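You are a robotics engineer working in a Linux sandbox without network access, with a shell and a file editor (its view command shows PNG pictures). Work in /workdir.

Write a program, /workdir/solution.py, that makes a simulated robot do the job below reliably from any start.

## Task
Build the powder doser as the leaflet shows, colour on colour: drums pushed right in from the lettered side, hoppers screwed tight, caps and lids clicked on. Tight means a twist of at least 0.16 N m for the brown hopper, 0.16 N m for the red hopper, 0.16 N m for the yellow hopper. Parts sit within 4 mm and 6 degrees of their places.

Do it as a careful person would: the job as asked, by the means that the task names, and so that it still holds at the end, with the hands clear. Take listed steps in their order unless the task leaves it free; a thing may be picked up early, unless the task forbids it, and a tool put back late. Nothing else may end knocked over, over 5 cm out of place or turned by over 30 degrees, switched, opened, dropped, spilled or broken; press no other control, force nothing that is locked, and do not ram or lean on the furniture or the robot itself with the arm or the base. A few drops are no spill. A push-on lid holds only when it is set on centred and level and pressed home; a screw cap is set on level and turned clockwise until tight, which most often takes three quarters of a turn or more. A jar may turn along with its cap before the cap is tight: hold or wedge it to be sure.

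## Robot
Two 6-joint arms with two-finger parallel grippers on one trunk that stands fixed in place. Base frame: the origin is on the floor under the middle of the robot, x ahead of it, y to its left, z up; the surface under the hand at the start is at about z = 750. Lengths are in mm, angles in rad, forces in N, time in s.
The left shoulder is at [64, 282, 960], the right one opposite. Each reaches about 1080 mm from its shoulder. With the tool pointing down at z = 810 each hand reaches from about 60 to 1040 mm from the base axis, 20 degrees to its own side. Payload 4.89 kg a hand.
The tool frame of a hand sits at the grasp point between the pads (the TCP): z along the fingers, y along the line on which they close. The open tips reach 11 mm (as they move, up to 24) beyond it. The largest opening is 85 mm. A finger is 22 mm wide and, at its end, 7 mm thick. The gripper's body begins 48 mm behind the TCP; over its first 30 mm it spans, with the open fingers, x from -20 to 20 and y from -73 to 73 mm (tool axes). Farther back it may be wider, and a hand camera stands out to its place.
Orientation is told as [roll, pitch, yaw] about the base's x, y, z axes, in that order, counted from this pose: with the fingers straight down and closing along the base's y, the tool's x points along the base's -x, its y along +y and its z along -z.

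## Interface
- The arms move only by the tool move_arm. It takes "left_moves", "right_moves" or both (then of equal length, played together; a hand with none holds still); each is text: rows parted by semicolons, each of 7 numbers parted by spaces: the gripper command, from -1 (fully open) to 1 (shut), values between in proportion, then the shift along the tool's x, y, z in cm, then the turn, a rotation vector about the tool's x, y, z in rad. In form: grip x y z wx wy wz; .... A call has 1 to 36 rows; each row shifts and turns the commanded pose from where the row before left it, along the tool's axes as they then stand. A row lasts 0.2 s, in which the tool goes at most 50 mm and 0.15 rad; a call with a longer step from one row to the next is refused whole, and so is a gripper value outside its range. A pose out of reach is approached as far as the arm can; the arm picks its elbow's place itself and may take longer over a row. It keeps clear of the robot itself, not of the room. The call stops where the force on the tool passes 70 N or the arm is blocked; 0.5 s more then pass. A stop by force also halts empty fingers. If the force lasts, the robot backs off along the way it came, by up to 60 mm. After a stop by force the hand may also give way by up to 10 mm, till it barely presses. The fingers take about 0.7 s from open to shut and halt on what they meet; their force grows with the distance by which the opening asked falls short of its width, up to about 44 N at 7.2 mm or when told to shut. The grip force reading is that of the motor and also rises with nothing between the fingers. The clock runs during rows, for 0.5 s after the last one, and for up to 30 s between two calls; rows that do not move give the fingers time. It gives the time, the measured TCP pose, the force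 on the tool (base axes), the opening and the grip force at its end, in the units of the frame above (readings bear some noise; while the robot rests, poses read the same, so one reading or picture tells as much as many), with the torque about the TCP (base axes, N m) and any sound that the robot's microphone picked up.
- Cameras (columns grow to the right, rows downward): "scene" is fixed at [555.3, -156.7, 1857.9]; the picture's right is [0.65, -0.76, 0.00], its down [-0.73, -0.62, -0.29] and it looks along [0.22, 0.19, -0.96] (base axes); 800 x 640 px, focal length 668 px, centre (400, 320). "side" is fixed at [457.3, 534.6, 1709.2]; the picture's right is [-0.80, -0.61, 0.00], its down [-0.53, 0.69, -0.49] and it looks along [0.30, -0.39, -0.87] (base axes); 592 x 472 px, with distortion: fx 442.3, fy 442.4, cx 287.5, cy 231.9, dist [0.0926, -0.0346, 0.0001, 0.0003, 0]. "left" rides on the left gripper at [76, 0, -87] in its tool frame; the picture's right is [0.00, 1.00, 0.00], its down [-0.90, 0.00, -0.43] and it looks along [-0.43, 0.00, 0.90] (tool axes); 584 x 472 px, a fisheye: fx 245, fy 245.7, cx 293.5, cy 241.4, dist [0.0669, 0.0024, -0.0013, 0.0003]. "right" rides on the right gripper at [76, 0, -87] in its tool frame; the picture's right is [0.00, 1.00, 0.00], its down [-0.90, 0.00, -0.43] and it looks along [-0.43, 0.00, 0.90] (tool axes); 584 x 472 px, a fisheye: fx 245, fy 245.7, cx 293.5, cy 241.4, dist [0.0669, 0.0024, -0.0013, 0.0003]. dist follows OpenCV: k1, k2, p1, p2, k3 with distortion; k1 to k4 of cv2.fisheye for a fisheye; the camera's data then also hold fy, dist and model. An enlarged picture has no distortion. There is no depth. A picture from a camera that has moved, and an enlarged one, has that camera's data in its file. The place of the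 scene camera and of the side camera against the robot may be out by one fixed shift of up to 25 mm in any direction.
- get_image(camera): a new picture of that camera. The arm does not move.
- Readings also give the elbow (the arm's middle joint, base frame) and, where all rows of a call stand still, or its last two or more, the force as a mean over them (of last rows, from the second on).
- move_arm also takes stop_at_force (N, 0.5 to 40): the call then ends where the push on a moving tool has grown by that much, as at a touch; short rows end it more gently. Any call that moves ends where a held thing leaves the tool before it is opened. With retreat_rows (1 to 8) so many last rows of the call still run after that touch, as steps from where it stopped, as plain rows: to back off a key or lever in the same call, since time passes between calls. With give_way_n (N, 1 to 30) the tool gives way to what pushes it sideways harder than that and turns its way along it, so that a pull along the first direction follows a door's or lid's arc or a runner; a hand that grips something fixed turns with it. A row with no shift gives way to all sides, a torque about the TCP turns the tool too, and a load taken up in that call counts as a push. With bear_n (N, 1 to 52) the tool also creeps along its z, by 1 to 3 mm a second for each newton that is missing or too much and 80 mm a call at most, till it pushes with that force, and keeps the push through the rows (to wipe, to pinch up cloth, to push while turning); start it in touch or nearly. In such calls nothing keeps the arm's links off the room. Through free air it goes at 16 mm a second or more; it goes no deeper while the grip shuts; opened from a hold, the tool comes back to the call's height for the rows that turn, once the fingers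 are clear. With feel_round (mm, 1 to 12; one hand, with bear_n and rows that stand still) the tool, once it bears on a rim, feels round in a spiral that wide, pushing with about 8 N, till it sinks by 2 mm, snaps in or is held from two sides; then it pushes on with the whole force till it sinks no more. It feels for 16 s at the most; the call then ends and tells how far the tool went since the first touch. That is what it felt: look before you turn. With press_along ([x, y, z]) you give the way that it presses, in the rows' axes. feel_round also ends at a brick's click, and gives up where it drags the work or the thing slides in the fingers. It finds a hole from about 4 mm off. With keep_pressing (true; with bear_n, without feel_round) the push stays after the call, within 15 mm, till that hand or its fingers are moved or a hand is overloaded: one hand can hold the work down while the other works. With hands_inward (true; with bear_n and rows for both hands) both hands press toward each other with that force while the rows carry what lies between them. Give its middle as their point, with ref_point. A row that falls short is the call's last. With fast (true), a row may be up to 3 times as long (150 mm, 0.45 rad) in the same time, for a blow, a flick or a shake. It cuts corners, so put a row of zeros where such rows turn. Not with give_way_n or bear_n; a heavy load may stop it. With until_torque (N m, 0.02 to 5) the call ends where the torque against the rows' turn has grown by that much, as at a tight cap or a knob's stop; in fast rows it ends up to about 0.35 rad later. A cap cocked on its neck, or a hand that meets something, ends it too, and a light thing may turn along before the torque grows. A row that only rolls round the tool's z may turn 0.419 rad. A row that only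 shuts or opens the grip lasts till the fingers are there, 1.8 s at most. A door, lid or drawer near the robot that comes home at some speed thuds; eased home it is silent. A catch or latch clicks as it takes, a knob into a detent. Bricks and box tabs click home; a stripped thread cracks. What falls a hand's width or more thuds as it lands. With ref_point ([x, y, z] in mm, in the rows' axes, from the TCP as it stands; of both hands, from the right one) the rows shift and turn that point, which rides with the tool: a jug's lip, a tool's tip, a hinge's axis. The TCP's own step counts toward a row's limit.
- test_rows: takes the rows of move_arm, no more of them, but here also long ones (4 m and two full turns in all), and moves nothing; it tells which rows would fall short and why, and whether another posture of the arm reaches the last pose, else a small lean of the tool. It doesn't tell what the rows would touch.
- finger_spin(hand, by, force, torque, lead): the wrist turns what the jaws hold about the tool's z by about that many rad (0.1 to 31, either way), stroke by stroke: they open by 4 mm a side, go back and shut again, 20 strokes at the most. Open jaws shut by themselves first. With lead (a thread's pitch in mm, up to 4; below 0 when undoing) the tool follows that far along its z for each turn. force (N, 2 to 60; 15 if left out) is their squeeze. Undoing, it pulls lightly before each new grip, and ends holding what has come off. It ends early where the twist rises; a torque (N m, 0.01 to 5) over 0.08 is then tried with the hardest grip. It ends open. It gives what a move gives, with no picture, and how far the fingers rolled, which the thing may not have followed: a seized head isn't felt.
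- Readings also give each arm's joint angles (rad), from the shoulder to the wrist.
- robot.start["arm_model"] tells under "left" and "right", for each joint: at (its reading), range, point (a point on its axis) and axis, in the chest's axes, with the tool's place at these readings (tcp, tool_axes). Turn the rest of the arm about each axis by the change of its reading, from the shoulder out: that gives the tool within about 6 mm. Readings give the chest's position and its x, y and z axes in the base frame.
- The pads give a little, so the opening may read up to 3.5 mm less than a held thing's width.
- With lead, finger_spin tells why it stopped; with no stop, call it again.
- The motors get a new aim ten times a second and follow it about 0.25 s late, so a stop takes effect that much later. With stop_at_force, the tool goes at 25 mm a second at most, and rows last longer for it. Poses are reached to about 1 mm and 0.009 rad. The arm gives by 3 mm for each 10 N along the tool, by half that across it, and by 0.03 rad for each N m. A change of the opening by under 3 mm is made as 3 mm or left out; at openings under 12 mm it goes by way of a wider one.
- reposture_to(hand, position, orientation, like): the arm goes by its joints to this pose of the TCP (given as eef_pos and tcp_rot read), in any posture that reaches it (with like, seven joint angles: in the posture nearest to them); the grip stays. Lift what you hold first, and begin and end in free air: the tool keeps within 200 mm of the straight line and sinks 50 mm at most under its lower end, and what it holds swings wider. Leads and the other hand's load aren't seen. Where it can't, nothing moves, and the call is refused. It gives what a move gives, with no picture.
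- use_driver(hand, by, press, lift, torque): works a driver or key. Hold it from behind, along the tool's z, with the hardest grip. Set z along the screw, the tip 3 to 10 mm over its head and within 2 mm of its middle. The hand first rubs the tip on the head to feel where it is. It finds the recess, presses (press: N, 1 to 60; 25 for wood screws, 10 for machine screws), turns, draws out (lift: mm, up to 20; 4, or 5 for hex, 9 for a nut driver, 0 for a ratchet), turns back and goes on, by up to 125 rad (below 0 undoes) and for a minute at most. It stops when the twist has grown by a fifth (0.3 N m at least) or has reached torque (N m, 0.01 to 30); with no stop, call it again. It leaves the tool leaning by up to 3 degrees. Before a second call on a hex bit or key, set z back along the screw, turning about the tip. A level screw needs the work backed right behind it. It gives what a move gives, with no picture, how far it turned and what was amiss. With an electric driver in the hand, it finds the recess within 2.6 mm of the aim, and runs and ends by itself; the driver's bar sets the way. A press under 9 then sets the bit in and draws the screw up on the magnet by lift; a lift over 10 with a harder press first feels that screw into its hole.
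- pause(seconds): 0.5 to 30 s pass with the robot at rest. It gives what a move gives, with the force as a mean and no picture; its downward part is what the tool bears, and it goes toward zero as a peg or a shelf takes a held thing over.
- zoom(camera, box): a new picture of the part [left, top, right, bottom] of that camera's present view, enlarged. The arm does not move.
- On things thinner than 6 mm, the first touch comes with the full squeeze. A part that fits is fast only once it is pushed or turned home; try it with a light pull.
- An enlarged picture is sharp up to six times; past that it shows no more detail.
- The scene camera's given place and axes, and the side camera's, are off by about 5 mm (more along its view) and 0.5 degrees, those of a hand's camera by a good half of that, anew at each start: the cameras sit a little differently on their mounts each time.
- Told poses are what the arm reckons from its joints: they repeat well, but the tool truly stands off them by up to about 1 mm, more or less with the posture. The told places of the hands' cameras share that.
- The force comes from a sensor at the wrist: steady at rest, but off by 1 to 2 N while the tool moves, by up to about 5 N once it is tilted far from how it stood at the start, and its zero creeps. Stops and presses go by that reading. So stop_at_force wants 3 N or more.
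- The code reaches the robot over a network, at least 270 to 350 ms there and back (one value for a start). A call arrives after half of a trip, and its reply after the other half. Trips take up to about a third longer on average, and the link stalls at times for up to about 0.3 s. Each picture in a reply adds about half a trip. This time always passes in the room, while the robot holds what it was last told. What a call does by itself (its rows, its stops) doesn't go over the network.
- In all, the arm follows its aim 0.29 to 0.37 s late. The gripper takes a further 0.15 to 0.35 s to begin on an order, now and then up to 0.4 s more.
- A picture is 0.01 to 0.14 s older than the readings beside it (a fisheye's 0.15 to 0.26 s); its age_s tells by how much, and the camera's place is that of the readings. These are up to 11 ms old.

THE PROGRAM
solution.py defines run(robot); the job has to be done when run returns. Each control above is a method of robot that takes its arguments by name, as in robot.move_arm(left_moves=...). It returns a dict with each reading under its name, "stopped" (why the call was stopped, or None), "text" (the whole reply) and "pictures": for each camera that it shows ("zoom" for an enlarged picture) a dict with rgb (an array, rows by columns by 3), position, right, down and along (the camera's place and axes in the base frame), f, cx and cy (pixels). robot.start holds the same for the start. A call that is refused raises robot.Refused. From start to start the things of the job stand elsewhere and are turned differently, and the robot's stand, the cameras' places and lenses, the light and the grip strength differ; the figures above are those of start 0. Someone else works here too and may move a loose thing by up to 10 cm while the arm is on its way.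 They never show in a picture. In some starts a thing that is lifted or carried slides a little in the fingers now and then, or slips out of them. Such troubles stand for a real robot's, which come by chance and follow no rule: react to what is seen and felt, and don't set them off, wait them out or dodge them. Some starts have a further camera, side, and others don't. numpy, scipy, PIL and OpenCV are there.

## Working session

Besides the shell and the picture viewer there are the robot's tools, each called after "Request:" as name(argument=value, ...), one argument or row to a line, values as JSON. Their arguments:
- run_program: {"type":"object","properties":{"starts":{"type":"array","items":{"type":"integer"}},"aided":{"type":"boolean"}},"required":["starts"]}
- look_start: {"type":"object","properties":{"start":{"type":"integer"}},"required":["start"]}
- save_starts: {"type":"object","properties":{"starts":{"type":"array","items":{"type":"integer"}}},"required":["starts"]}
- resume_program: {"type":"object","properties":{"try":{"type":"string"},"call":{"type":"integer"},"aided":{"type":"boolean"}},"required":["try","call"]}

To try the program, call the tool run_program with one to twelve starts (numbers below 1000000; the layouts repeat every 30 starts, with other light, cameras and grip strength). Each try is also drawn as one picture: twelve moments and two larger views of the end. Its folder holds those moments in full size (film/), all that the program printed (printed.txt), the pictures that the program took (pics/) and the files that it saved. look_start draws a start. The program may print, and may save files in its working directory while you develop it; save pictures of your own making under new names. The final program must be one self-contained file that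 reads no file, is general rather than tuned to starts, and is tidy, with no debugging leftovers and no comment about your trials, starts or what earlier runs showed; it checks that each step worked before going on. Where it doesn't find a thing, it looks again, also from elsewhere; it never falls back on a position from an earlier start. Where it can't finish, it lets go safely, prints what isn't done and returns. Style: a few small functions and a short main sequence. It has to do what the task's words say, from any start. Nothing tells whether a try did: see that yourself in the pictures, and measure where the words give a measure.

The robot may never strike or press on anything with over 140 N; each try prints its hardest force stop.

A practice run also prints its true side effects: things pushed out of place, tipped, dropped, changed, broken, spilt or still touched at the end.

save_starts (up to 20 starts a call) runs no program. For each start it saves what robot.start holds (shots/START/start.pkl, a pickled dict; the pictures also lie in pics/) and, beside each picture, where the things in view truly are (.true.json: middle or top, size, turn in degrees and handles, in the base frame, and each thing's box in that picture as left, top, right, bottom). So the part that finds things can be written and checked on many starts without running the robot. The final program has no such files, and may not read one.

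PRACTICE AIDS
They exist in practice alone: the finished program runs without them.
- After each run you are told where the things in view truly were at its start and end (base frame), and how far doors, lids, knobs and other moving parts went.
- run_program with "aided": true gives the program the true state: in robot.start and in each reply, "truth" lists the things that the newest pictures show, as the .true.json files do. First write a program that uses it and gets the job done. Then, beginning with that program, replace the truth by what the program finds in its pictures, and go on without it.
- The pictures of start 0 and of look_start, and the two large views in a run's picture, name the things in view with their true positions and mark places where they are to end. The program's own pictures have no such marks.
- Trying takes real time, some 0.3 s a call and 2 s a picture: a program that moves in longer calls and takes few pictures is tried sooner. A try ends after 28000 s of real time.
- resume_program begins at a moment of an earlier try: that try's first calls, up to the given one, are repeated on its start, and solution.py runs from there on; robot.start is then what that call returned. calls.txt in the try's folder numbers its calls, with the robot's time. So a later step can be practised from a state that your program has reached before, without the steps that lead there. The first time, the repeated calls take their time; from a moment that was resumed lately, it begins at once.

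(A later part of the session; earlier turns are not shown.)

```bash
cd /workdir; cat dev/src/10_geom.py dev/src/20_solids.py dev/src/25_parts.py dev/src/30_arm.py
```

```text
"""Builds the powder doser.

Every part has a solid model.  The hand cameras find the parts by fitting these models to
pictures, a planner picks grasps (setting a part down on the way where it has to be turned),
and each joint is made by feel and then checked by sight.  Lengths in mm, angles in rad.
"""
from copy import copy
from dataclasses import dataclass
from functools import cache, cached_property, partial
from itertools import product

import cv2
import numpy as np
from scipy.spatial import cKDTree
from scipy.spatial.transform import Rotation

# ---------------------------------------------------------------- poses

X, Y, Z = np.eye(3)
DOWN = np.diag([-1.0, 1.0, -1.0])
inv = np.linalg.inv
norm = np.linalg.norm


def pose(p=(0, 0, 0), R=None):
    T = np.eye(4)
    T[:3, 3] = p
    if R is not None:
        T[:3, :3] = R
    return T


def shift(x=0.0, y=0.0, z=0.0):
    return pose((x, y, z))


def turn(axis, angle):
    return pose(R=Rotation.from_rotvec(np.multiply(axis, angle)).as_matrix())


def apply(T, points):
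    return points @ np.swapaxes(T[..., :3, :3], -1, -2) + (T[:3, 3] if T.ndim == 2 else T[..., None, :3, 3])


def unit(v):
    return v / np.maximum(norm(v, axis=-1, keepdims=True), 1e-9)


def rotvec(R):
    return Rotation.from_matrix(R[..., :3, :3]).as_rotvec()


def angle_between(a, b):
    return np.arccos(np.clip(np.sum(unit(a) * unit(b), -1), -1, 1))


def stride(a, b):
    """How far apart two poses are; 0.01 rad counts as a millimetre."""
    return max(norm((a - b)[:3, 3]), 100 * norm(rotvec(inv(a) @ b)))


def swing(a, b):
    """The least turn that takes direction a to direction b."""
    return turn(unit(np.cross(a, b)), angle_between(a, b))


def levelled(T, point):
    """The pose tipped about one of its points till its z is upright."""
    middle = pose(apply(T, point))
    return middle @ swing(T[:3, 2], Z) @ inv(middle) @ T


def heading(v):
    return np.arctan2(v[..., 1], v[..., 0])


def grid(*axes):
    return np.stack(np.meshgrid(*axes, indexing="ij"), -1).reshape(-1, len(axes)).astype(float)


def spaced(low, high, step):
    """Midpoints of equal pieces of an interval, each at most `step` long."""
    n = max(1, int(np.ceil(abs(high - low) / step)))
    return low + (high - low) * (np.arange(n) + 0.5) / n


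def around(n):
    return np.arange(n) * 2 * np.pi / n


# ---------------------------------------------------------------- solid models

STEP = 2.0


def line(a, b):
    a, b = np.array(a, float), np.array(b, float)
    t = spaced(0, 1, STEP / norm(b - a))
    return a + t[:, None] * (b - a), np.tile(unit(b - a), (len(t), 1))


def loop(*corners):
    return [line(a, b) for a, b in zip(corners, corners[1:] + corners[:1])]


def circle(r, z, frame=np.eye(4)):
    a = spaced(0, 2 * np.pi, STEP / r)
    points = np.c_[r * np.cos(a), r * np.sin(a), np.full(len(a), z)]
    return apply(frame, points), np.c_[-np.sin(a), np.cos(a), 0 * a] @ frame[:3, :3].T


class Box:
    """A block centred on x, y; its upright edges may be rounded."""

    def __init__(self, size, z, at=(0, 0), rounded=0.0):
        self.half = np.array([size[0], size[1], z[1] - z[0]]) / 2
        self.mid = np.array([*at, (z[0] + z[1]) / 2])
        self.rounded = rounded

    def inside(self, p):
        d = np.abs(p - self.mid) - self.half
        corner = np.maximum(d[..., :2] + self.rounded, 0)
        return (d.max(-1) <= 0) & (np.sum(corner ** 2, -1) <= self.rounded ** 2)

    def curves(self):
        found = []
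        for k in range(2 if self.rounded > 2 else 3):
            along = np.eye(3)[k] * (self.half[k] - self.rounded)
            for signs in grid([-1, 1], [-1, 1]):
                middle = self.half * np.insert(signs, k, 0)
                if k == 2:
                    middle -= np.sign(middle) * 0.3 * self.rounded
                found.append(line(self.mid + middle - along, self.mid + middle + along))
        return found

    def skin(self):
        faces = []
        for k in range(3):
            axes = [[-h, h] if i == k else spaced(-h, h, 2 * STEP) for i, h in enumerate(self.half)]
            faces.append(grid(*axes) + self.mid)
        return np.vstack(faces)

    def limbs(self, eye):
        return []


class Lathe:
    """A body of revolution, from its closed (radius, height) profile."""

    def __init__(self, profile, frame=np.eye(4), smooth=()):
        self.profile, self.frame, self.smooth = np.array(profile, float), frame, smooth
        self.low = self.profile.min(0) * [0, 1] - [0, 1]
        self.section = np.zeros((np.ceil(self.profile.max(0) - self.low + 1) * 10).astype(int)[::-1], np.uint8)
        cv2.fillPoly(self.section, [np.rint((self.profile - self.low) * 10).astype(np.int32)], 1)
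        sides = [(a, b) for a, b in zip(self.profile, np.roll(self.profile, -1, 0)) if a[0] + b[0] > 0]
        self.rings = np.vstack([np.c_[line(a, b)] for a, b in sides])

    def inside(self, p):
        p = apply(inv(self.frame), p)
        rows, columns = self.section.shape
        i = np.clip(np.rint((p[..., 2] - self.low[1]) * 10), 0, rows - 1).astype(int)
        j = np.clip(np.rint(np.hypot(p[..., 0], p[..., 1]) * 10), 0, columns - 1).astype(int)
        return self.section[i, j] > 0

    def curves(self):
        return [circle(r, z, self.frame) for i, (r, z) in enumerate(self.profile) if r > 0 and i not in self.smooth]

    def skin(self):
        return np.vstack([circle(r, z, self.frame)[0][::2] for r, z in self.rings[::2, :2]])

    def limbs(self, eye):
        """The outline that the curved faces show to an eye at this point."""
        eye = apply(inv(self.frame), eye)
        r, z, dr, dz = self.rings[np.abs(self.rings[:, 3]) > 0.3].T
        cosine = (r - dr / dz * (z - eye[2])) / max(np.hypot(eye[0], eye[1]), 1e-6)
        r, z, dr, dz, cosine = (v[np.abs(cosine) < 0.97] for v in (r, z, dr, dz, cosine))
        found = []
        for side in (-1, 1):
            a = heading(eye) + side * np.arccos(cosine)
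            c, s = np.cos(a), np.sin(a)
            out = np.c_[c * dz, s * dz, -dr]
            found.append((apply(self.frame, np.c_[r * c, r * s, z]),
                          *(v @ self.frame[:3, :3].T for v in (np.c_[dr * c, dr * s, dz], out))))
        return found


def rod(r, z, at=(0, 0)):
    return Lathe([(0, z[0]), (r, z[0]), (r, z[1]), (0, z[1])], shift(*at))


class Solid:
    """Bodies with holes cut from them; knows its surface and the edges that a camera sees."""

    CELL = 0.5
    PROBES = unit(grid(*[[-1, -0.3, 0.3, 1]] * 3))
    OUTLOOKS = unit(np.array([p for p in grid(*[range(-3, 4)] * 3) if np.abs(p).max() == 3]))

    def __init__(self, bodies, holes=(), marks=(), glass=()):
        self.bodies, self.holes, self.glass = list(bodies), list(holes), list(glass)
        shapes = self.bodies + self.holes
        skin = np.vstack([s.skin() for s in shapes])
        on, out = self.outward(skin)
        self.skin, self.skin_out = skin[on], out[on]
        curves = [c for s in shapes for c in s.curves()] + list(marks)
        points, tangents = (np.vstack(c) for c in zip(*curves))
        on, out = self.outward(points)
        self.edges = points[on], tangents[on], out[on]
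        self.hull = np.vstack([self.skin, self.edges[0]] + [g.skin() for g in self.glass])
        self.low, self.high = self.hull.min(0) - 1, self.hull.max(0) + 1
        self.middle, self.radius = (self.low + self.high) / 2, norm(self.high - self.low) / 2
        axes = [np.arange(a, b + self.CELL, self.CELL) for a, b in zip(self.low, self.high)]
        self.cells = np.stack([self.inside(grid([x], *axes[1:])).reshape(len(axes[1]), -1) for x in axes[0]])
        self.outer = ~self.hides(self.skin + 0.7 * self.skin_out, self.skin + 99 * self.skin_out)

    def inside(self, p):
        return np.any([b.inside(p) for b in self.bodies], 0) & ~np.any([h.inside(p) for h in self.holes], 0)

    def outward(self, points):
        """Which points lie on the surface, and the way out from each."""
        free = ~self.inside(points[:, None] + 0.6 * self.PROBES)
        return (free.mean(1) > 0.05) & (free.mean(1) < 0.97), unit(free @ self.PROBES)

    def hides(self, points, eye):
        """Whether the solid stands between each point and the eye."""
        rays = unit(eye - points)
        with np.errstate(divide="ignore", invalid="ignore"):
            ends = np.sort([(self.low - points) / rays, (self.high - points) / rays], 0)
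        enter, leave = np.maximum(np.nanmax(ends[0], 1), 0), np.nanmin(ends[1], 1)
        hidden = enter < leave
        if hidden.any():
            t = enter[hidden, None] + np.arange(0, (leave - enter)[hidden].max(), 1.0)
            path = (points[hidden] - self.low)[:, None] + t[..., None] * rays[hidden, None]
            index = np.rint(path / self.CELL).astype(int).transpose(2, 0, 1)
            hidden[hidden] = self.cells.take(np.ravel_multi_index(index, self.cells.shape, mode="clip")).any(1)
        return hidden

    def seen_edges(self, eye, grain=1.0):
        """Points and tangents of the edges and outlines seen from the eye, one to each grain of the picture."""
        limbs = [limb for body in self.bodies + self.glass for limb in body.limbs(eye)]
        points, tangents, out = (np.vstack(v) for v in zip(*limbs, self.edges))
        rays = unit(eye - points)
        front = np.flatnonzero(np.sum(rays * out, 1) > -0.85)
        seen = front[~self.hides(points[front] + 0.7 * out[front], eye)]
        flat = rays[seen] @ np.linalg.svd([eye - self.middle])[2][1:].T * norm(eye - self.middle)
        seen = seen[np.sort(np.unique(np.floor(flat / grain) @ [1e4, 1], return_index=True)[1])]
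        return points[seen], tangents[seen]

    def seen_skin(self, eye, count):
        facing = np.flatnonzero(self.outer & (np.sum(unit(eye - self.skin) * self.skin_out, 1) > 0.15))
        facing = facing[::max(1, len(facing) // count)]
        return self.skin[facing][~self.hides(self.skin[facing] + 0.7 * self.skin_out[facing], eye)]

    @cache
    def sketch(self, outlook):
        """A few edge points, their tangents and a few face points, as seen from one of the outlooks."""
        eye = self.middle + 500 * self.OUTLOOKS[outlook]
        points, tangents = self.seen_edges(eye, 4.0)
        return [v[spaced(0, len(v), len(v) / (n - 0.5)).astype(int)]
                for v, n in ((points, 48), (tangents, 48), (self.seen_skin(eye, 40), 16))]

    def sketches(self, eyes):
        outlooks = ((eyes - self.middle) @ self.OUTLOOKS.T).argmax(1)
        return [np.array(v) for v in zip(*map(self.sketch, outlooks))]


# ---------------------------------------------------------------- the parts

QUARTER = np.pi / 2
STATIONS = {"brown": 85.0, "red": 0.0, "yellow": -85.0}
POSTS = (145.0, -145.0)
AXLE = turn(Y, QUARTER)
UPRIGHT, UPSIDE_DOWN, LYING = np.eye(4), turn(X, np.pi), turn(X, QUARTER)
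ROUND = [turn(Z, a) for a in around(24)]


@dataclass(eq=False)
class Kind:
    """A sort of part."""

    name: str
    solid: Solid
    rests: list  # the ways it can lie
    sector: float  # how far it can turn about its own z before it looks alike; 0 for a round part
    pinches: list  # closing axis, width, point gripped, depths of the tips past it (best first), drawback
    spins: list  # turns that leave it the same
    twins: list  # motions that hardly change its looks
    lead: float = 0.0  # how far from its seat it first meets its host
    proud: float = 0.0  # how far from its seat it is let go, to be driven home
    brinks: tuple = ()  # ways to stand it on edge so that it settles upright when let go

    @property
    def seatings(self):
        """The turns in which it can take its seat.  A drum is free to turn there; its pocket is best up."""
        return np.array(self.twins if self is DRUM else self.spins)

    def grounded(self, T):
        """The pose turned like T, with its middle over the origin and its lowest point at height 0."""
        R = pose(R=T[:3, :3])
        x, y, _ = apply(R, self.solid.middle)
        return shift(-x, -y, -apply(R, self.solid.hull)[:, 2].min()) @ R

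    @cached_property
    def turns(self):
        """Its rests, at headings that lie some 7 mm apart at its rim."""
        found = []
        for rest in self.rests:
            sector = self.sector if abs(rest[2, 2]) > 0.999 else 2 * np.pi
            found += [turn(Z, a) @ self.grounded(rest) for a in spaced(-sector / 2, sector / 2, 7 / self.solid.radius)]
        return np.array(found)

    @cached_property
    def stances(self):
        """All the ways it can be set down, apart from its heading; the brinks come last."""
        poses = np.array([self.grounded(rest @ twin) for rest in self.rests for twin in self.twins])
        distinct = np.unique(np.rint(poses[:, 2, :3] * 50).astype(int), axis=0, return_index=True)[1]
        return np.array([*poses[np.sort(distinct)], *map(self.grounded, self.brinks)])

    @property
    def landings(self):
        """For each stance, the one in which it comes to rest."""
        return np.r_[np.arange(len(self.stances) - len(self.brinks)), np.zeros(len(self.brinks), int)]

    def obscurity(self, grip):
        """Seen through its mouth, a glass part is hard to measure."""
        return float(bool(self.solid.glass) and angle_between(apply(grip, EYE) - self.solid.middle, Z) < 0.7)

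    @cached_property
    def grips(self):
        """Tool poses in the part's frame that can hold it, with their widths and drawbacks."""
        found = []
        for axis, width, point, depths, drawback in self.pinches:
            for pitch, (rank, depth) in product(around(24), enumerate(depths)):
                grip = pose(point) @ swing(Y, axis) @ turn(Y, pitch) @ shift(z=depth - tip(width))
                found += [(G, width, drawback + 0.3 * rank + self.obscurity(G)) for G in (grip, grip @ turn(Z, np.pi))
                          if not fouls(apply(inv(G), self.solid.hull[::2]), width)]
        return [np.array(column) for column in zip(*found)]


PLINTH = Kind(
    "plinth",
    Solid([Box((110, 330), (0, 16), rounded=10)],
          [rod(23.4, (6, 16), (0, y)) for y in STATIONS.values()] + [Box((36.8, 16.8), (6, 16), (0, y)) for y in POSTS]),
    rests=[UPRIGHT], sector=QUARTER, pinches=[], spins=[UPRIGHT], twins=[UPRIGHT])
BRIDGE = Kind(
    "bridge",
    Solid([Box((56, 324), (0, 16), rounded=5)],
          [Box((22.8, 22.8), (0, 16), (0, y)) for y in STATIONS.values()] + [rod(6.5, (0, 16), (0, y)) for y in POSTS],
          [side for y in STATIONS.values()
           for side in loop((-25.8, y - 18, 16), (-15.8, y - 18, 16), (-15.8, y + 18, 16), (-25.8, y + 18, 16))]),
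    rests=[UPRIGHT], sector=QUARTER, pinches=[(X, 56, (0, y, 8), (5, 2), abs(y) / 30) for y in (-30, 0, 30)],
    spins=[UPRIGHT], twins=[UPRIGHT], lead=26)
POST = Kind(
    "upright",
    Solid([Box((54, 16), (0, 68.5)), Box((36, 16), (-10, 0)), Lathe([(0, 68), (6, 68), (6, 94), (4.2, 96), (0, 96)])]),
    rests=[UPRIGHT, LYING, AXLE], sector=np.pi,
    pinches=[(Y, 16, (0, 0, 52), (14, 6), 0), (X, 54, (0, 0, 48), (10, 4, 1), 0.5), (X, 54, (0, 0, 22), (4, -2), 3)],
< truncated lines 357-411 >
        self.pose, self.doubted = None, False
        self.built, self.fast, self.done = not host, not kind.proud, not host  # set in; driven home; seen to be home
        self.tries, self.misgivings = 8, 0  # steps that may yet be spent on it; pictures of it in hand that left doubt

    def __str__(self):
        return f"{self.paint} {self.kind.name}" if self.paint in STATIONS else self.kind.name

    def at(self, T):
        """The part as it would be at another pose."""
        double = copy(self)
        double.pose = T
        return double

    @property
    def middle(self):
        return apply(self.pose, self.solid.middle)

    @property
    def hull(self):
        return apply(self.pose, self.solid.hull)

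    @property
    def way_out(self):
        return self.host.pose[:3, :3] @ (-X if self.kind is DRUM else Z)

    def goal(self, out=0.0):
        """Its pose when it stands so far out of its seat."""
        return pose(out * self.way_out) @ self.host.pose @ self.seat

    @property
    def berths(self):
        """Poses that it may have in its seat or on the way in; a drum droops as it comes out."""
        if not self.built or not self.host:
            return []
        if self.kind is not DRUM:
            return [self.goal(out) for out in {0, self.kind.proud}]
        return [self.goal() @ turn(Y, -1.2 / (33.5 - out)) @ shift(x=-out) for out in range(0, 30, 4)]

    def errors(self):
        """How far it stands out of its seat, how far beside it, and by what angle it is turned from it."""
        goal = self.goal()
        offset = self.middle - apply(goal, self.solid.middle)
        axis = 0 if self.kind is DRUM else 2
        angle = angle_between(goal[:3, axis], self.pose[:3, axis])
        if self.kind.sector and self.kind is not DRUM:
            angle = norm(rotvec(inv(goal) @ self.pose @ self.kind.spins), axis=1).min()
        return offset @ self.way_out, norm(np.cross(offset, self.way_out)), angle

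    def sink(self, out=0.0):
        """Takes it to have been driven in till it stands so far out."""
        self.pose = pose((out - self.errors()[0]) * self.way_out) @ self.pose

    @property
    def engaged(self):
        """Whether it still sticks in its seat, however little."""
        out, aside, _ = self.errors() if self.host.built else (np.inf, 0, 0)
        return -5 < out < self.kind.lead and aside < 12

    @property
    def entered(self):
        out, aside, angle = self.errors()
        return out < self.kind.proud + max(3.5, self.kind.lead / 4) and aside < 5 and angle < 0.17

    @property
    def home(self):
        if not self.built or not self.host:
            return self.built
        out, aside, angle = self.errors()
        return self.fast and np.hypot(out, aside) < (2.3 if self.kind is DRUM else 3.0) and angle < 0.085

    @property
    def finished(self):
        return self.done and not self.doubted and (not self.host or self.host.finished)


def kit():
    """All parts, in the order of the leaflet."""
    plinth = Part(PLINTH, "slate")
    bridge = Part(BRIDGE, "beech", plinth, (0, 0, 86))
    colours = sorted(STATIONS, key=lambda colour: abs(STATIONS[colour]))
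    housings = [Part(HOUSING, colour, bridge, (0, STATIONS[colour], 16)) for colour in colours]
    hoppers = [Part(HOPPER, housing.paint, housing, (0, 0, 34.5)) for housing in housings]
    return [plinth, *(Part(CUP, "white", plinth, (0, STATIONS[colour], 6)) for colour in colours),
            *(Part(POST, "beech", plinth, (0, y, 16)) for y in POSTS), bridge,
            *(Part(CAP, "black", bridge, (0, y, 16.5)) for y in POSTS), *housings,
            *(Part(DRUM, "white", housing, (-22, 0, 17)) for housing in housings), *hoppers,
            *(Part(LID, hopper.paint, hopper, (0, 0, 77.7)) for hopper in hoppers)]


# ---------------------------------------------------------------- arms

BASE = np.array([60.0, 420.0, 960.0])
UPPER_ARM, FOREARM, WRIST_ASIDE, WRIST_OUT, HAND = 425.0, 392.0, 134.0, 100.0, 242.0
WIDEST, SLACK = 85.0, 11.0
EYE = np.array([76.0, 0.0, -87.0])  # about where the camera rides on the gripper
SPRING = 0.3  # how far the arm gives for each newton


class Mishap(Exception):
    """Something did not go as planned."""


def tip(gap):
    """How far the fingertips stand beyond the TCP at this opening."""
    return np.sqrt(57.5 ** 2 - (gap / 2 - 5.5) ** 2) - 32.5


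def hand_boxes(gap):
    """The gripper as boxes (low corner, high corner) in the tool frame; the fingers come first."""
    y, z = gap / 2, tip(gap)
    finger = np.array([[(-11, y, z - 37.5), (11, y + 7, z)],
                       [(-7.5, y + 7, z - 38), (7.5, y + 15, z - 6.5)],
                       [(-19.5, y, -62), (19.5, y + 18, z - 37.5)],
                       [(-15, y + 18, -62), (15, y + 33, z - 42)]])
    body = [[(-20, -42, -100), (20, 42, -48)], [(-15, -73, -95), (15, 73, -58)],
            [(-56, -38, -125), (38, 38, -82)], [(38, -16, -125), (98, 16, -82)]]
    return np.vstack([finger, np.sort(finger * [1, -1, 1], 1), body])


def swept_boxes(width):
    """The room that the gripper takes while it closes on, or lets go of, something of this width."""
    shut, ajar = hand_boxes(width), hand_boxes(min(width + SLACK, WIDEST) if width else 0)
    return np.stack([np.minimum(shut, ajar)[:, 0], np.maximum(shut, ajar)[:, 1]], 1)


def fouls(points, width):
    """Whether the gripper would meet any of these points (tool frame) on its way to a grip."""
    low, high = swept_boxes(width + 1.5).transpose(1, 0, 2)[:, :, None]
    return bool(((points > low - [1.5, 0, 999]) & (points < high + [1.5, 0, 1.5])).all(-1).any())


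@cache
def hand_points(width):
    """Points along the edges and over the ends of the gripper's boxes."""
    points = []
    for i, (low, high) in enumerate(swept_boxes(width)):
        axes = [np.linspace(a, b, int((b - a) / (5 if i in (0, 1, 4, 5) else 14)) + 2) for a, b in zip(low, high)]
        p = grid(*axes)
        points.append(p[(p[:, 2] == high[2]) | (np.sum((p == low) | (p == high), 1) >= 2)])
    return np.vstack(points)


def lean(tools):
    return angle_between(tools[..., :3, 2], -Z)


def aimed(yaw, tilt=0.0, toward=0.0):
    """The tool pointing down, turned by `yaw`, then leant so that it points toward a heading."""
    return turn([np.sin(toward), -np.cos(toward), 0], tilt) @ turn(Z, yaw) @ pose(R=DOWN)


def fingertip(aims, point, push):
    """Tool poses, turned like the aims, that bring the edge of the shut fingertips leading a push to a point."""
    edges = np.clip(100 * aims[:, :3, 0] @ push, -11, 11)
    return np.array([pose(point) @ aim @ shift(-edge, 0, -tip(0)) for aim, edge in zip(aims, edges)])


class Posture:
    """The arm's joints for tool poses, and the strain of getting there (inf: out of reach)."""

    def __init__(self, side, tools):
        mirror = np.array([1, side, 1])
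        along, across = tools[..., :3, 2] * mirror, tools[..., :3, 0] * mirror
        wrist = tools[..., :3, 3] * mirror - BASE - HAND * along
        span = np.maximum(np.hypot(wrist[..., 0], wrist[..., 1]), WRIST_ASIDE + 1)
        swing = heading(wrist) + np.arcsin(WRIST_ASIDE / span)
        out = np.stack([np.cos(swing), np.sin(swing), 0 * swing], -1)
        aside = np.cross(Z, out)
        spindle = unit(np.cross(along, aside))
        knuckle = wrist - WRIST_OUT * spindle + WRIST_ASIDE * aside
        ahead, up = np.sum(knuckle * out, -1), knuckle[..., 2]
        cosine = (ahead ** 2 + up ** 2 - UPPER_ARM ** 2 - FOREARM ** 2) / (2 * UPPER_ARM * FOREARM)
        bend = np.arccos(np.clip(cosine, -1, 1))
        lift = np.arctan2(ahead, up) - np.arctan2(FOREARM * np.sin(bend), UPPER_ARM + FOREARM * np.cos(bend))
        elbow = UPPER_ARM * (np.sin(lift)[..., None] * out + np.cos(lift)[..., None] * Z)
        self.neutral = -spindle * mirror
        self.roll = side * np.arctan2(np.sum(np.cross(spindle, across) * along, -1), -np.sum(spindle * across, -1))
        sideways = np.abs(np.sum(along * aside, -1))
        fine = (bend > 0.22) & (bend < 2.7) & (ahead > 130) & (sideways < 0.93) & (np.abs(self.roll) < 2.95)
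        strain = 3 * np.maximum(0.6 - bend, 0) + 0.04 * self.roll ** 2 + 5 * np.maximum(sideways - 0.75, 0)
        self.strain = np.where(fine, strain, np.inf)
        links = [wrist + 105 * along, wrist + 50 * along, wrist, wrist - WRIST_OUT * spindle, knuckle]
        links += [knuckle + t * (elbow - knuckle) for t in (0.2, 0.4, 0.6, 0.8, 1.0)]
        self.links = (np.stack(links, -2) + BASE) * mirror
        self.radii = np.array([42, 45, 60, 60, 62, 48, 48, 48, 48, 70])


class Arm:
    """One arm with its gripper and camera; remembers the latest readings."""

    def __init__(self, robot, name):
        self.robot, self.name, self.side = robot, name, 1 if name == "left" else -1
        self.load = self.grip = self.other = None  # the part held, the tool's pose in its frame, the other arm
        self.opening, self.width, self.staying, self.snaps = WIDEST, 0.0, False, 0
        self.rest = pose((430, 520 * self.side, 1050), DOWN)
        self.read(robot.start)
        self.lens = robot.start["pictures"][name]
        self.camera = Camera(inv(self.pose) @ camera_pose(self.lens))

    def read(self, reply):
        told = {key[len(self.name) + 1:]: value for key, value in reply.items() if key.startswith(self.name + "_")}
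        self.pose = pose(told["eef_pos"], Rotation.from_euler("xyz", told["tcp_rot"]).as_matrix() @ DOWN)
        self.force, self.gap, self.stopped = np.array(told["wrist_force"]), told["finger_gap"], reply["stopped"] or ""
        self.snaps += any("heard" in row and "snap" in row for row in reply["text"].splitlines())
        if self.load:
            self.load.pose = self.pose @ inv(self.grip)
            if self.gap < 4:
                lost, self.load = self.load, None
                raise Mishap(f"the {lost} slipped out of the fingers")

    def posture(self, tools):
        return Posture(self.side, tools)

    def play(self, steps, **options):
        """Plays steps, each a pose relative to the one before; false if the robot stopped early."""
        grip = 1 - 2 * self.opening / WIDEST
        rows = [" ".join(f"{v:.5f}" for v in (grip, *step[:3, 3] / 10, *rotvec(step))) for step in steps]
        for first in range(0, len(rows), 36):
            self.read(self.robot.move_arm(**{self.name + "_moves": ";".join(rows[first:first + 36])}, **options))
            if "left the tool" in self.stopped:
                self.read(self.robot.pause(seconds=1))
                raise Mishap(f"something slipped in the {self.name} hand")
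            if self.stopped:
                return False
        return True

    def between(self, a, b, fractions):
        """Poses on the straight way from a to b, with the wrist rolling within its range."""
        t = np.asarray(fractions)[:, None]
        way = np.tile(np.eye(4), (len(t), 1, 1))
        way[:, :3, 3] = a[:3, 3] * (1 - t) + b[:3, 3] * t
        way[:, :3, 2] = along = unit(a[:3, 2] * (1 - t) + b[:3, 2] * t)
        roll = self.posture(a).roll * (1 - t) + self.posture(b).roll * t
        way[:, :3, 0] = Rotation.from_rotvec(-along * roll).apply(self.posture(way).neutral)
        way[:, :3, 1] = np.cross(along, way[:, :3, 0])
        return way

    def move(self, *goals, step=45.0, **options):
        """Goes through the goals in straight lines, by at most `step` a row, and eases to a halt."""
        way = [self.pose]
        for goal in goals:
            fine = [way[-1], *self.between(way[-1], goal, np.linspace(0, 1, 21)[1:])]
            hops = inv(fine[:-1]) @ fine[1:]
            rows = 20 * max(norm(hops[:, :3, 3], axis=1).max() / step, norm(rotvec(hops), axis=1).max() / 0.14)
            count = max(1, int(np.ceil(rows)))
            ticks = np.arange(1.0, count + 1)
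            if goal is goals[-1] and rows * step > 12 and step > 6:
                ticks = np.r_[ticks[:-1], count - 0.25, count - 0.04, count]
            way += list(self.between(way[-1], goal, ticks / count))
        return self.play(inv(way[:-1]) @ way[1:], **options)

    def go(self, *goals, **options):
        """A move that is meant to get through; a short one with a load is made warily."""
        if self.load and norm((self.pose - goals[-1])[:3, 3]) < 60 and len(goals) == 1:
            options.update(stop_at_force=15)
        if not self.move(*goals, **options) or norm((self.pose - goals[-1])[:3, 3]) > 20:
            raise Mishap(f"the {self.name} arm was held up ({self.stopped or 'out of reach'})")

    def settle(self, goal):
        """Goes to a nearby goal and takes up what error is left."""
        for _ in range(2):
            if stride(self.pose, goal) > 1.1:
                self.go(goal, step=15)

    def feel(self, goal, force, step=1.5):
        """Creeps toward a goal and eases off at a touch; true if it touched."""
        start, before = self.pose, self.force
        if self.move(goal, step=step, stop_at_force=force):
            return False
        back = unit((start - goal)[:3, 3])
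        self.move(pose(back * np.clip(SPRING * ((self.force - before) @ back - 2), 0, 8)) @ self.pose, step=5)
        return True

    def wriggle(self, way):
        """Bears along a way and feels round in a spiral, till what it holds sinks in."""
        self.play([np.eye(4)] * 3, bear_n=10, feel_round=3, press_along=(way @ self.pose[:3, :3]).tolist())

    def jaws(self, opening):
        self.opening = float(np.clip(opening, 0, WIDEST))
        self.play([np.eye(4)] * 2)

    def foresee(self, tool):
        """A blank view, as the hand camera would have it past its load from this pose."""
        axes = dict(zip(("right", "down", "along", "position"), (tool @ self.camera.told)[:3].T))
        view = View({"rgb": np.zeros((200, 200, 3)), "f": 90, "cx": 100, "cy": 100, **axes}, self.camera, self.gap)
        return view.behind([(self.load.solid, tool @ inv(self.grip))])

    def picture(self, points, margin=12.0):
        """An enlarged picture from the hand camera that takes in these points."""
        p = apply(inv(self.pose @ self.camera.mount), points)
        slopes = np.clip(p[:, :2] / np.maximum(p[:, 2:], 1), -1.4, 1.4)
        middle = (slopes.max(0) + slopes.min(0)) / 2
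        half = max(np.ptp(slopes, axis=0).max() / 2 + margin / np.median(p[:, 2]), 0.2)
        rim = middle + half * np.array([(-1, -1), (-1, 1), (1, -1), (1, 1)])
        off = norm(rim, axis=1, keepdims=True)
        angle = np.arctan(off)
        bent = angle * np.polyval([*self.lens["dist"][::-1], 1], angle ** 2)
        pixels = rim / off * bent * self.lens["f"] + [self.lens["cx"], self.lens["cy"]]
        box = np.clip([*pixels.min(0), *pixels.max(0)], 0, self.lens["rgb"].shape[1::-1] * 2)
        picture = self.robot.zoom(camera=self.name, box=[int(round(v)) for v in box])["pictures"]["zoom"]
        return View(picture, self.camera, self.gap)
```

```bash
cd /workdir; sed -n 88,150p dev/src/25_parts.py
```

```text
    "upright",
    Solid([Box((54, 16), (0, 68.5)), Box((36, 16), (-10, 0)), Lathe([(0, 68), (6, 68), (6, 94), (4.2, 96), (0, 96)])]),
    rests=[UPRIGHT, LYING, AXLE], sector=np.pi,
    pinches=[(Y, 16, (0, 0, 52), (14, 6), 0), (X, 54, (0, 0, 48), (10, 4, 1), 0.5), (X, 54, (0, 0, 22), (4, -2), 3)],
    spins=ROUND[::12], twins=[UPRIGHT], lead=10)
CUP = Kind(
    "cup",
    Solid([Lathe([(0, 0), (20.5, 0), (22.3, 1.5), (22.3, 12), (26.7, 35.8), (24.4, 35.8), (20, 12), (18.3, 3), (0, 3)],
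                 smooth=(3, 6))]),
    rests=[UPRIGHT, turn(X, 1.44), UPSIDE_DOWN], sector=0,
    pinches=[(Y, 53.4, (0, 0, 34), (14, 9), 0), (Y, 44.6, (0, 0, 7), (4, 1), 3)],
    spins=ROUND, twins=[UPRIGHT, shift(z=36) @ UPSIDE_DOWN], lead=10)
CAP = Kind(
    "cap",
    Solid([Lathe([(7.3, 0), (11.3, 0), (11.3, 14.2), (8.5, 17), (0, 17), (0, 13), (6.25, 13), (6.25, 1.3)])]),
    rests=[UPRIGHT, LYING, UPSIDE_DOWN], sector=0,
    pinches=[(Y, 22.6, (0, 0, 8.5), (5.5, 3, 1, -1.5), 0), (Z, 17, (0, 0, 8.5), (6, 0, -4), 3)],
    spins=ROUND, twins=[UPRIGHT, shift(z=17) @ UPSIDE_DOWN], lead=9, proud=1.5)
HOUSING = Kind(
    "housing",
    Solid([Box((43.6, 43.6), (0.2, 33.8), rounded=1), Box((22, 22), (-14, 1)),
           Lathe([(0, 33), (17, 33), (17, 34), (17, 42.5), (15.5, 44), (0, 44)], smooth=(4,))],
          [Lathe([(0, 44), (13.7, 44), (13.7, 36), (4, 27), (4, 20), (0, 20)]),
           Lathe([(0, -21.8), (11.9, -21.8), (10.4, -20.3), (10.4, 16), (0, 16)], shift(z=17) @ AXLE)]),
    rests=[UPRIGHT, LYING, UPSIDE_DOWN], sector=QUARTER,
    pinches=[(Y, 43.6, (0, 0, 17), (9, 3), 0), (X, 43.6, (0, 0, 17), (9, 3), 0.3)],
    spins=[UPRIGHT], twins=ROUND[::6], lead=14)
DRUM = Kind(
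    "drum",
    Solid([Lathe([(0, -16), (11.5, -16), (13.2, -14.2), (13.2, 0), (10, 0), (10, 35), (8.3, 36.7), (0, 36.7)], AXLE)],
          marks=loop(*[(x, side * y, np.sqrt(100 - y * y)) for x, side in ((15.7, 1), (27.7, -1)) for y in (-5, 0, 5)])),
    rests=[turn(Y, 0.09), inv(AXLE)], sector=2 * np.pi,
    pinches=[(turn(X, a)[:3, 1], *pinch) for a in around(24)[:12] for pinch in
             ((26.4, (-10, 0, 0), (8, 4), 0), (20, (16, 0, 0), (8, 4), 0.6), (20, (29, 0, 0), (4, 1), 3))]
    + [(X, 52.7, (10.35, 0, 0), (5, 0, -3), 3)],
    spins=[UPRIGHT], twins=[turn(X, a) for a in around(18)], lead=36.7, proud=11)
HOPPER = Kind(
    "hopper",
    Solid([Lathe([(17.5, 0.8), (21.4, 0.8), (21.4, 12.1), (17.8, 12.1)]),
           Lathe([(28.3, 41), (28.3, 77.3), (27.6, 77.3), (27, 72), (27, 55), (27.6, 41)], smooth=(2, 3, 4, 5))],
          glass=[Lathe([(20, 12), (28, 32), (28, 79.6), (26, 79.6), (26, 32), (18, 12)])]),
    rests=[UPRIGHT, LYING, UPSIDE_DOWN], sector=0,
    pinches=[(Y, 56.4, (0, 0, 62), (10, 5), 0), (Y, 56.4, (0, 0, 46), (10, 5), 0.1), (Z, 78.8, (0, 0, 40.2), (-8,), 2)],
    spins=ROUND, twins=[UPRIGHT, shift(z=118.3) @ UPSIDE_DOWN], lead=8.7, proud=4.3)
LID = Kind(
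    "lid",
    Solid([Lathe([(0, -6), (22, -6), (24, -4), (24, 0), (28.8, 0), (28.8, 3.5), (27.5, 4.8), (9, 4.8), (9, 18.5),
                  (7.2, 20.3), (0, 20.3)], smooth=(6,))]),
    rests=[UPRIGHT, turn(X, np.pi - 0.64), UPSIDE_DOWN], sector=0,
    pinches=[(Y, 18, (0, 0, 13), (5.5, 3, 0.5), 0), (Y, 57.6, (0, 0, 2), (6, 3), 1)],
    spins=ROUND, twins=[UPRIGHT], lead=6, proud=1.4, brinks=(turn(X, 1.25),))


class Part:
    """One thing of the kit, and the seat that it is to take in its host."""

    def __init__(self, kind, paint, host=None, seat=(0, 0, 0)):
        self.kind, self.solid, self.paint, self.host, self.seat = kind, kind.solid, paint, host, pose(seat)
        self.station = seat[1] + (host.station if host else 0)
        self.pose, self.doubted = None, False
        self.built, self.fast, self.done = not host, not kind.proud, not host  # set in; driven home; seen to be home
        self.tries, self.misgivings = 8, 0  # steps that may yet be spent on it; pictures of it in hand that left doubt
```

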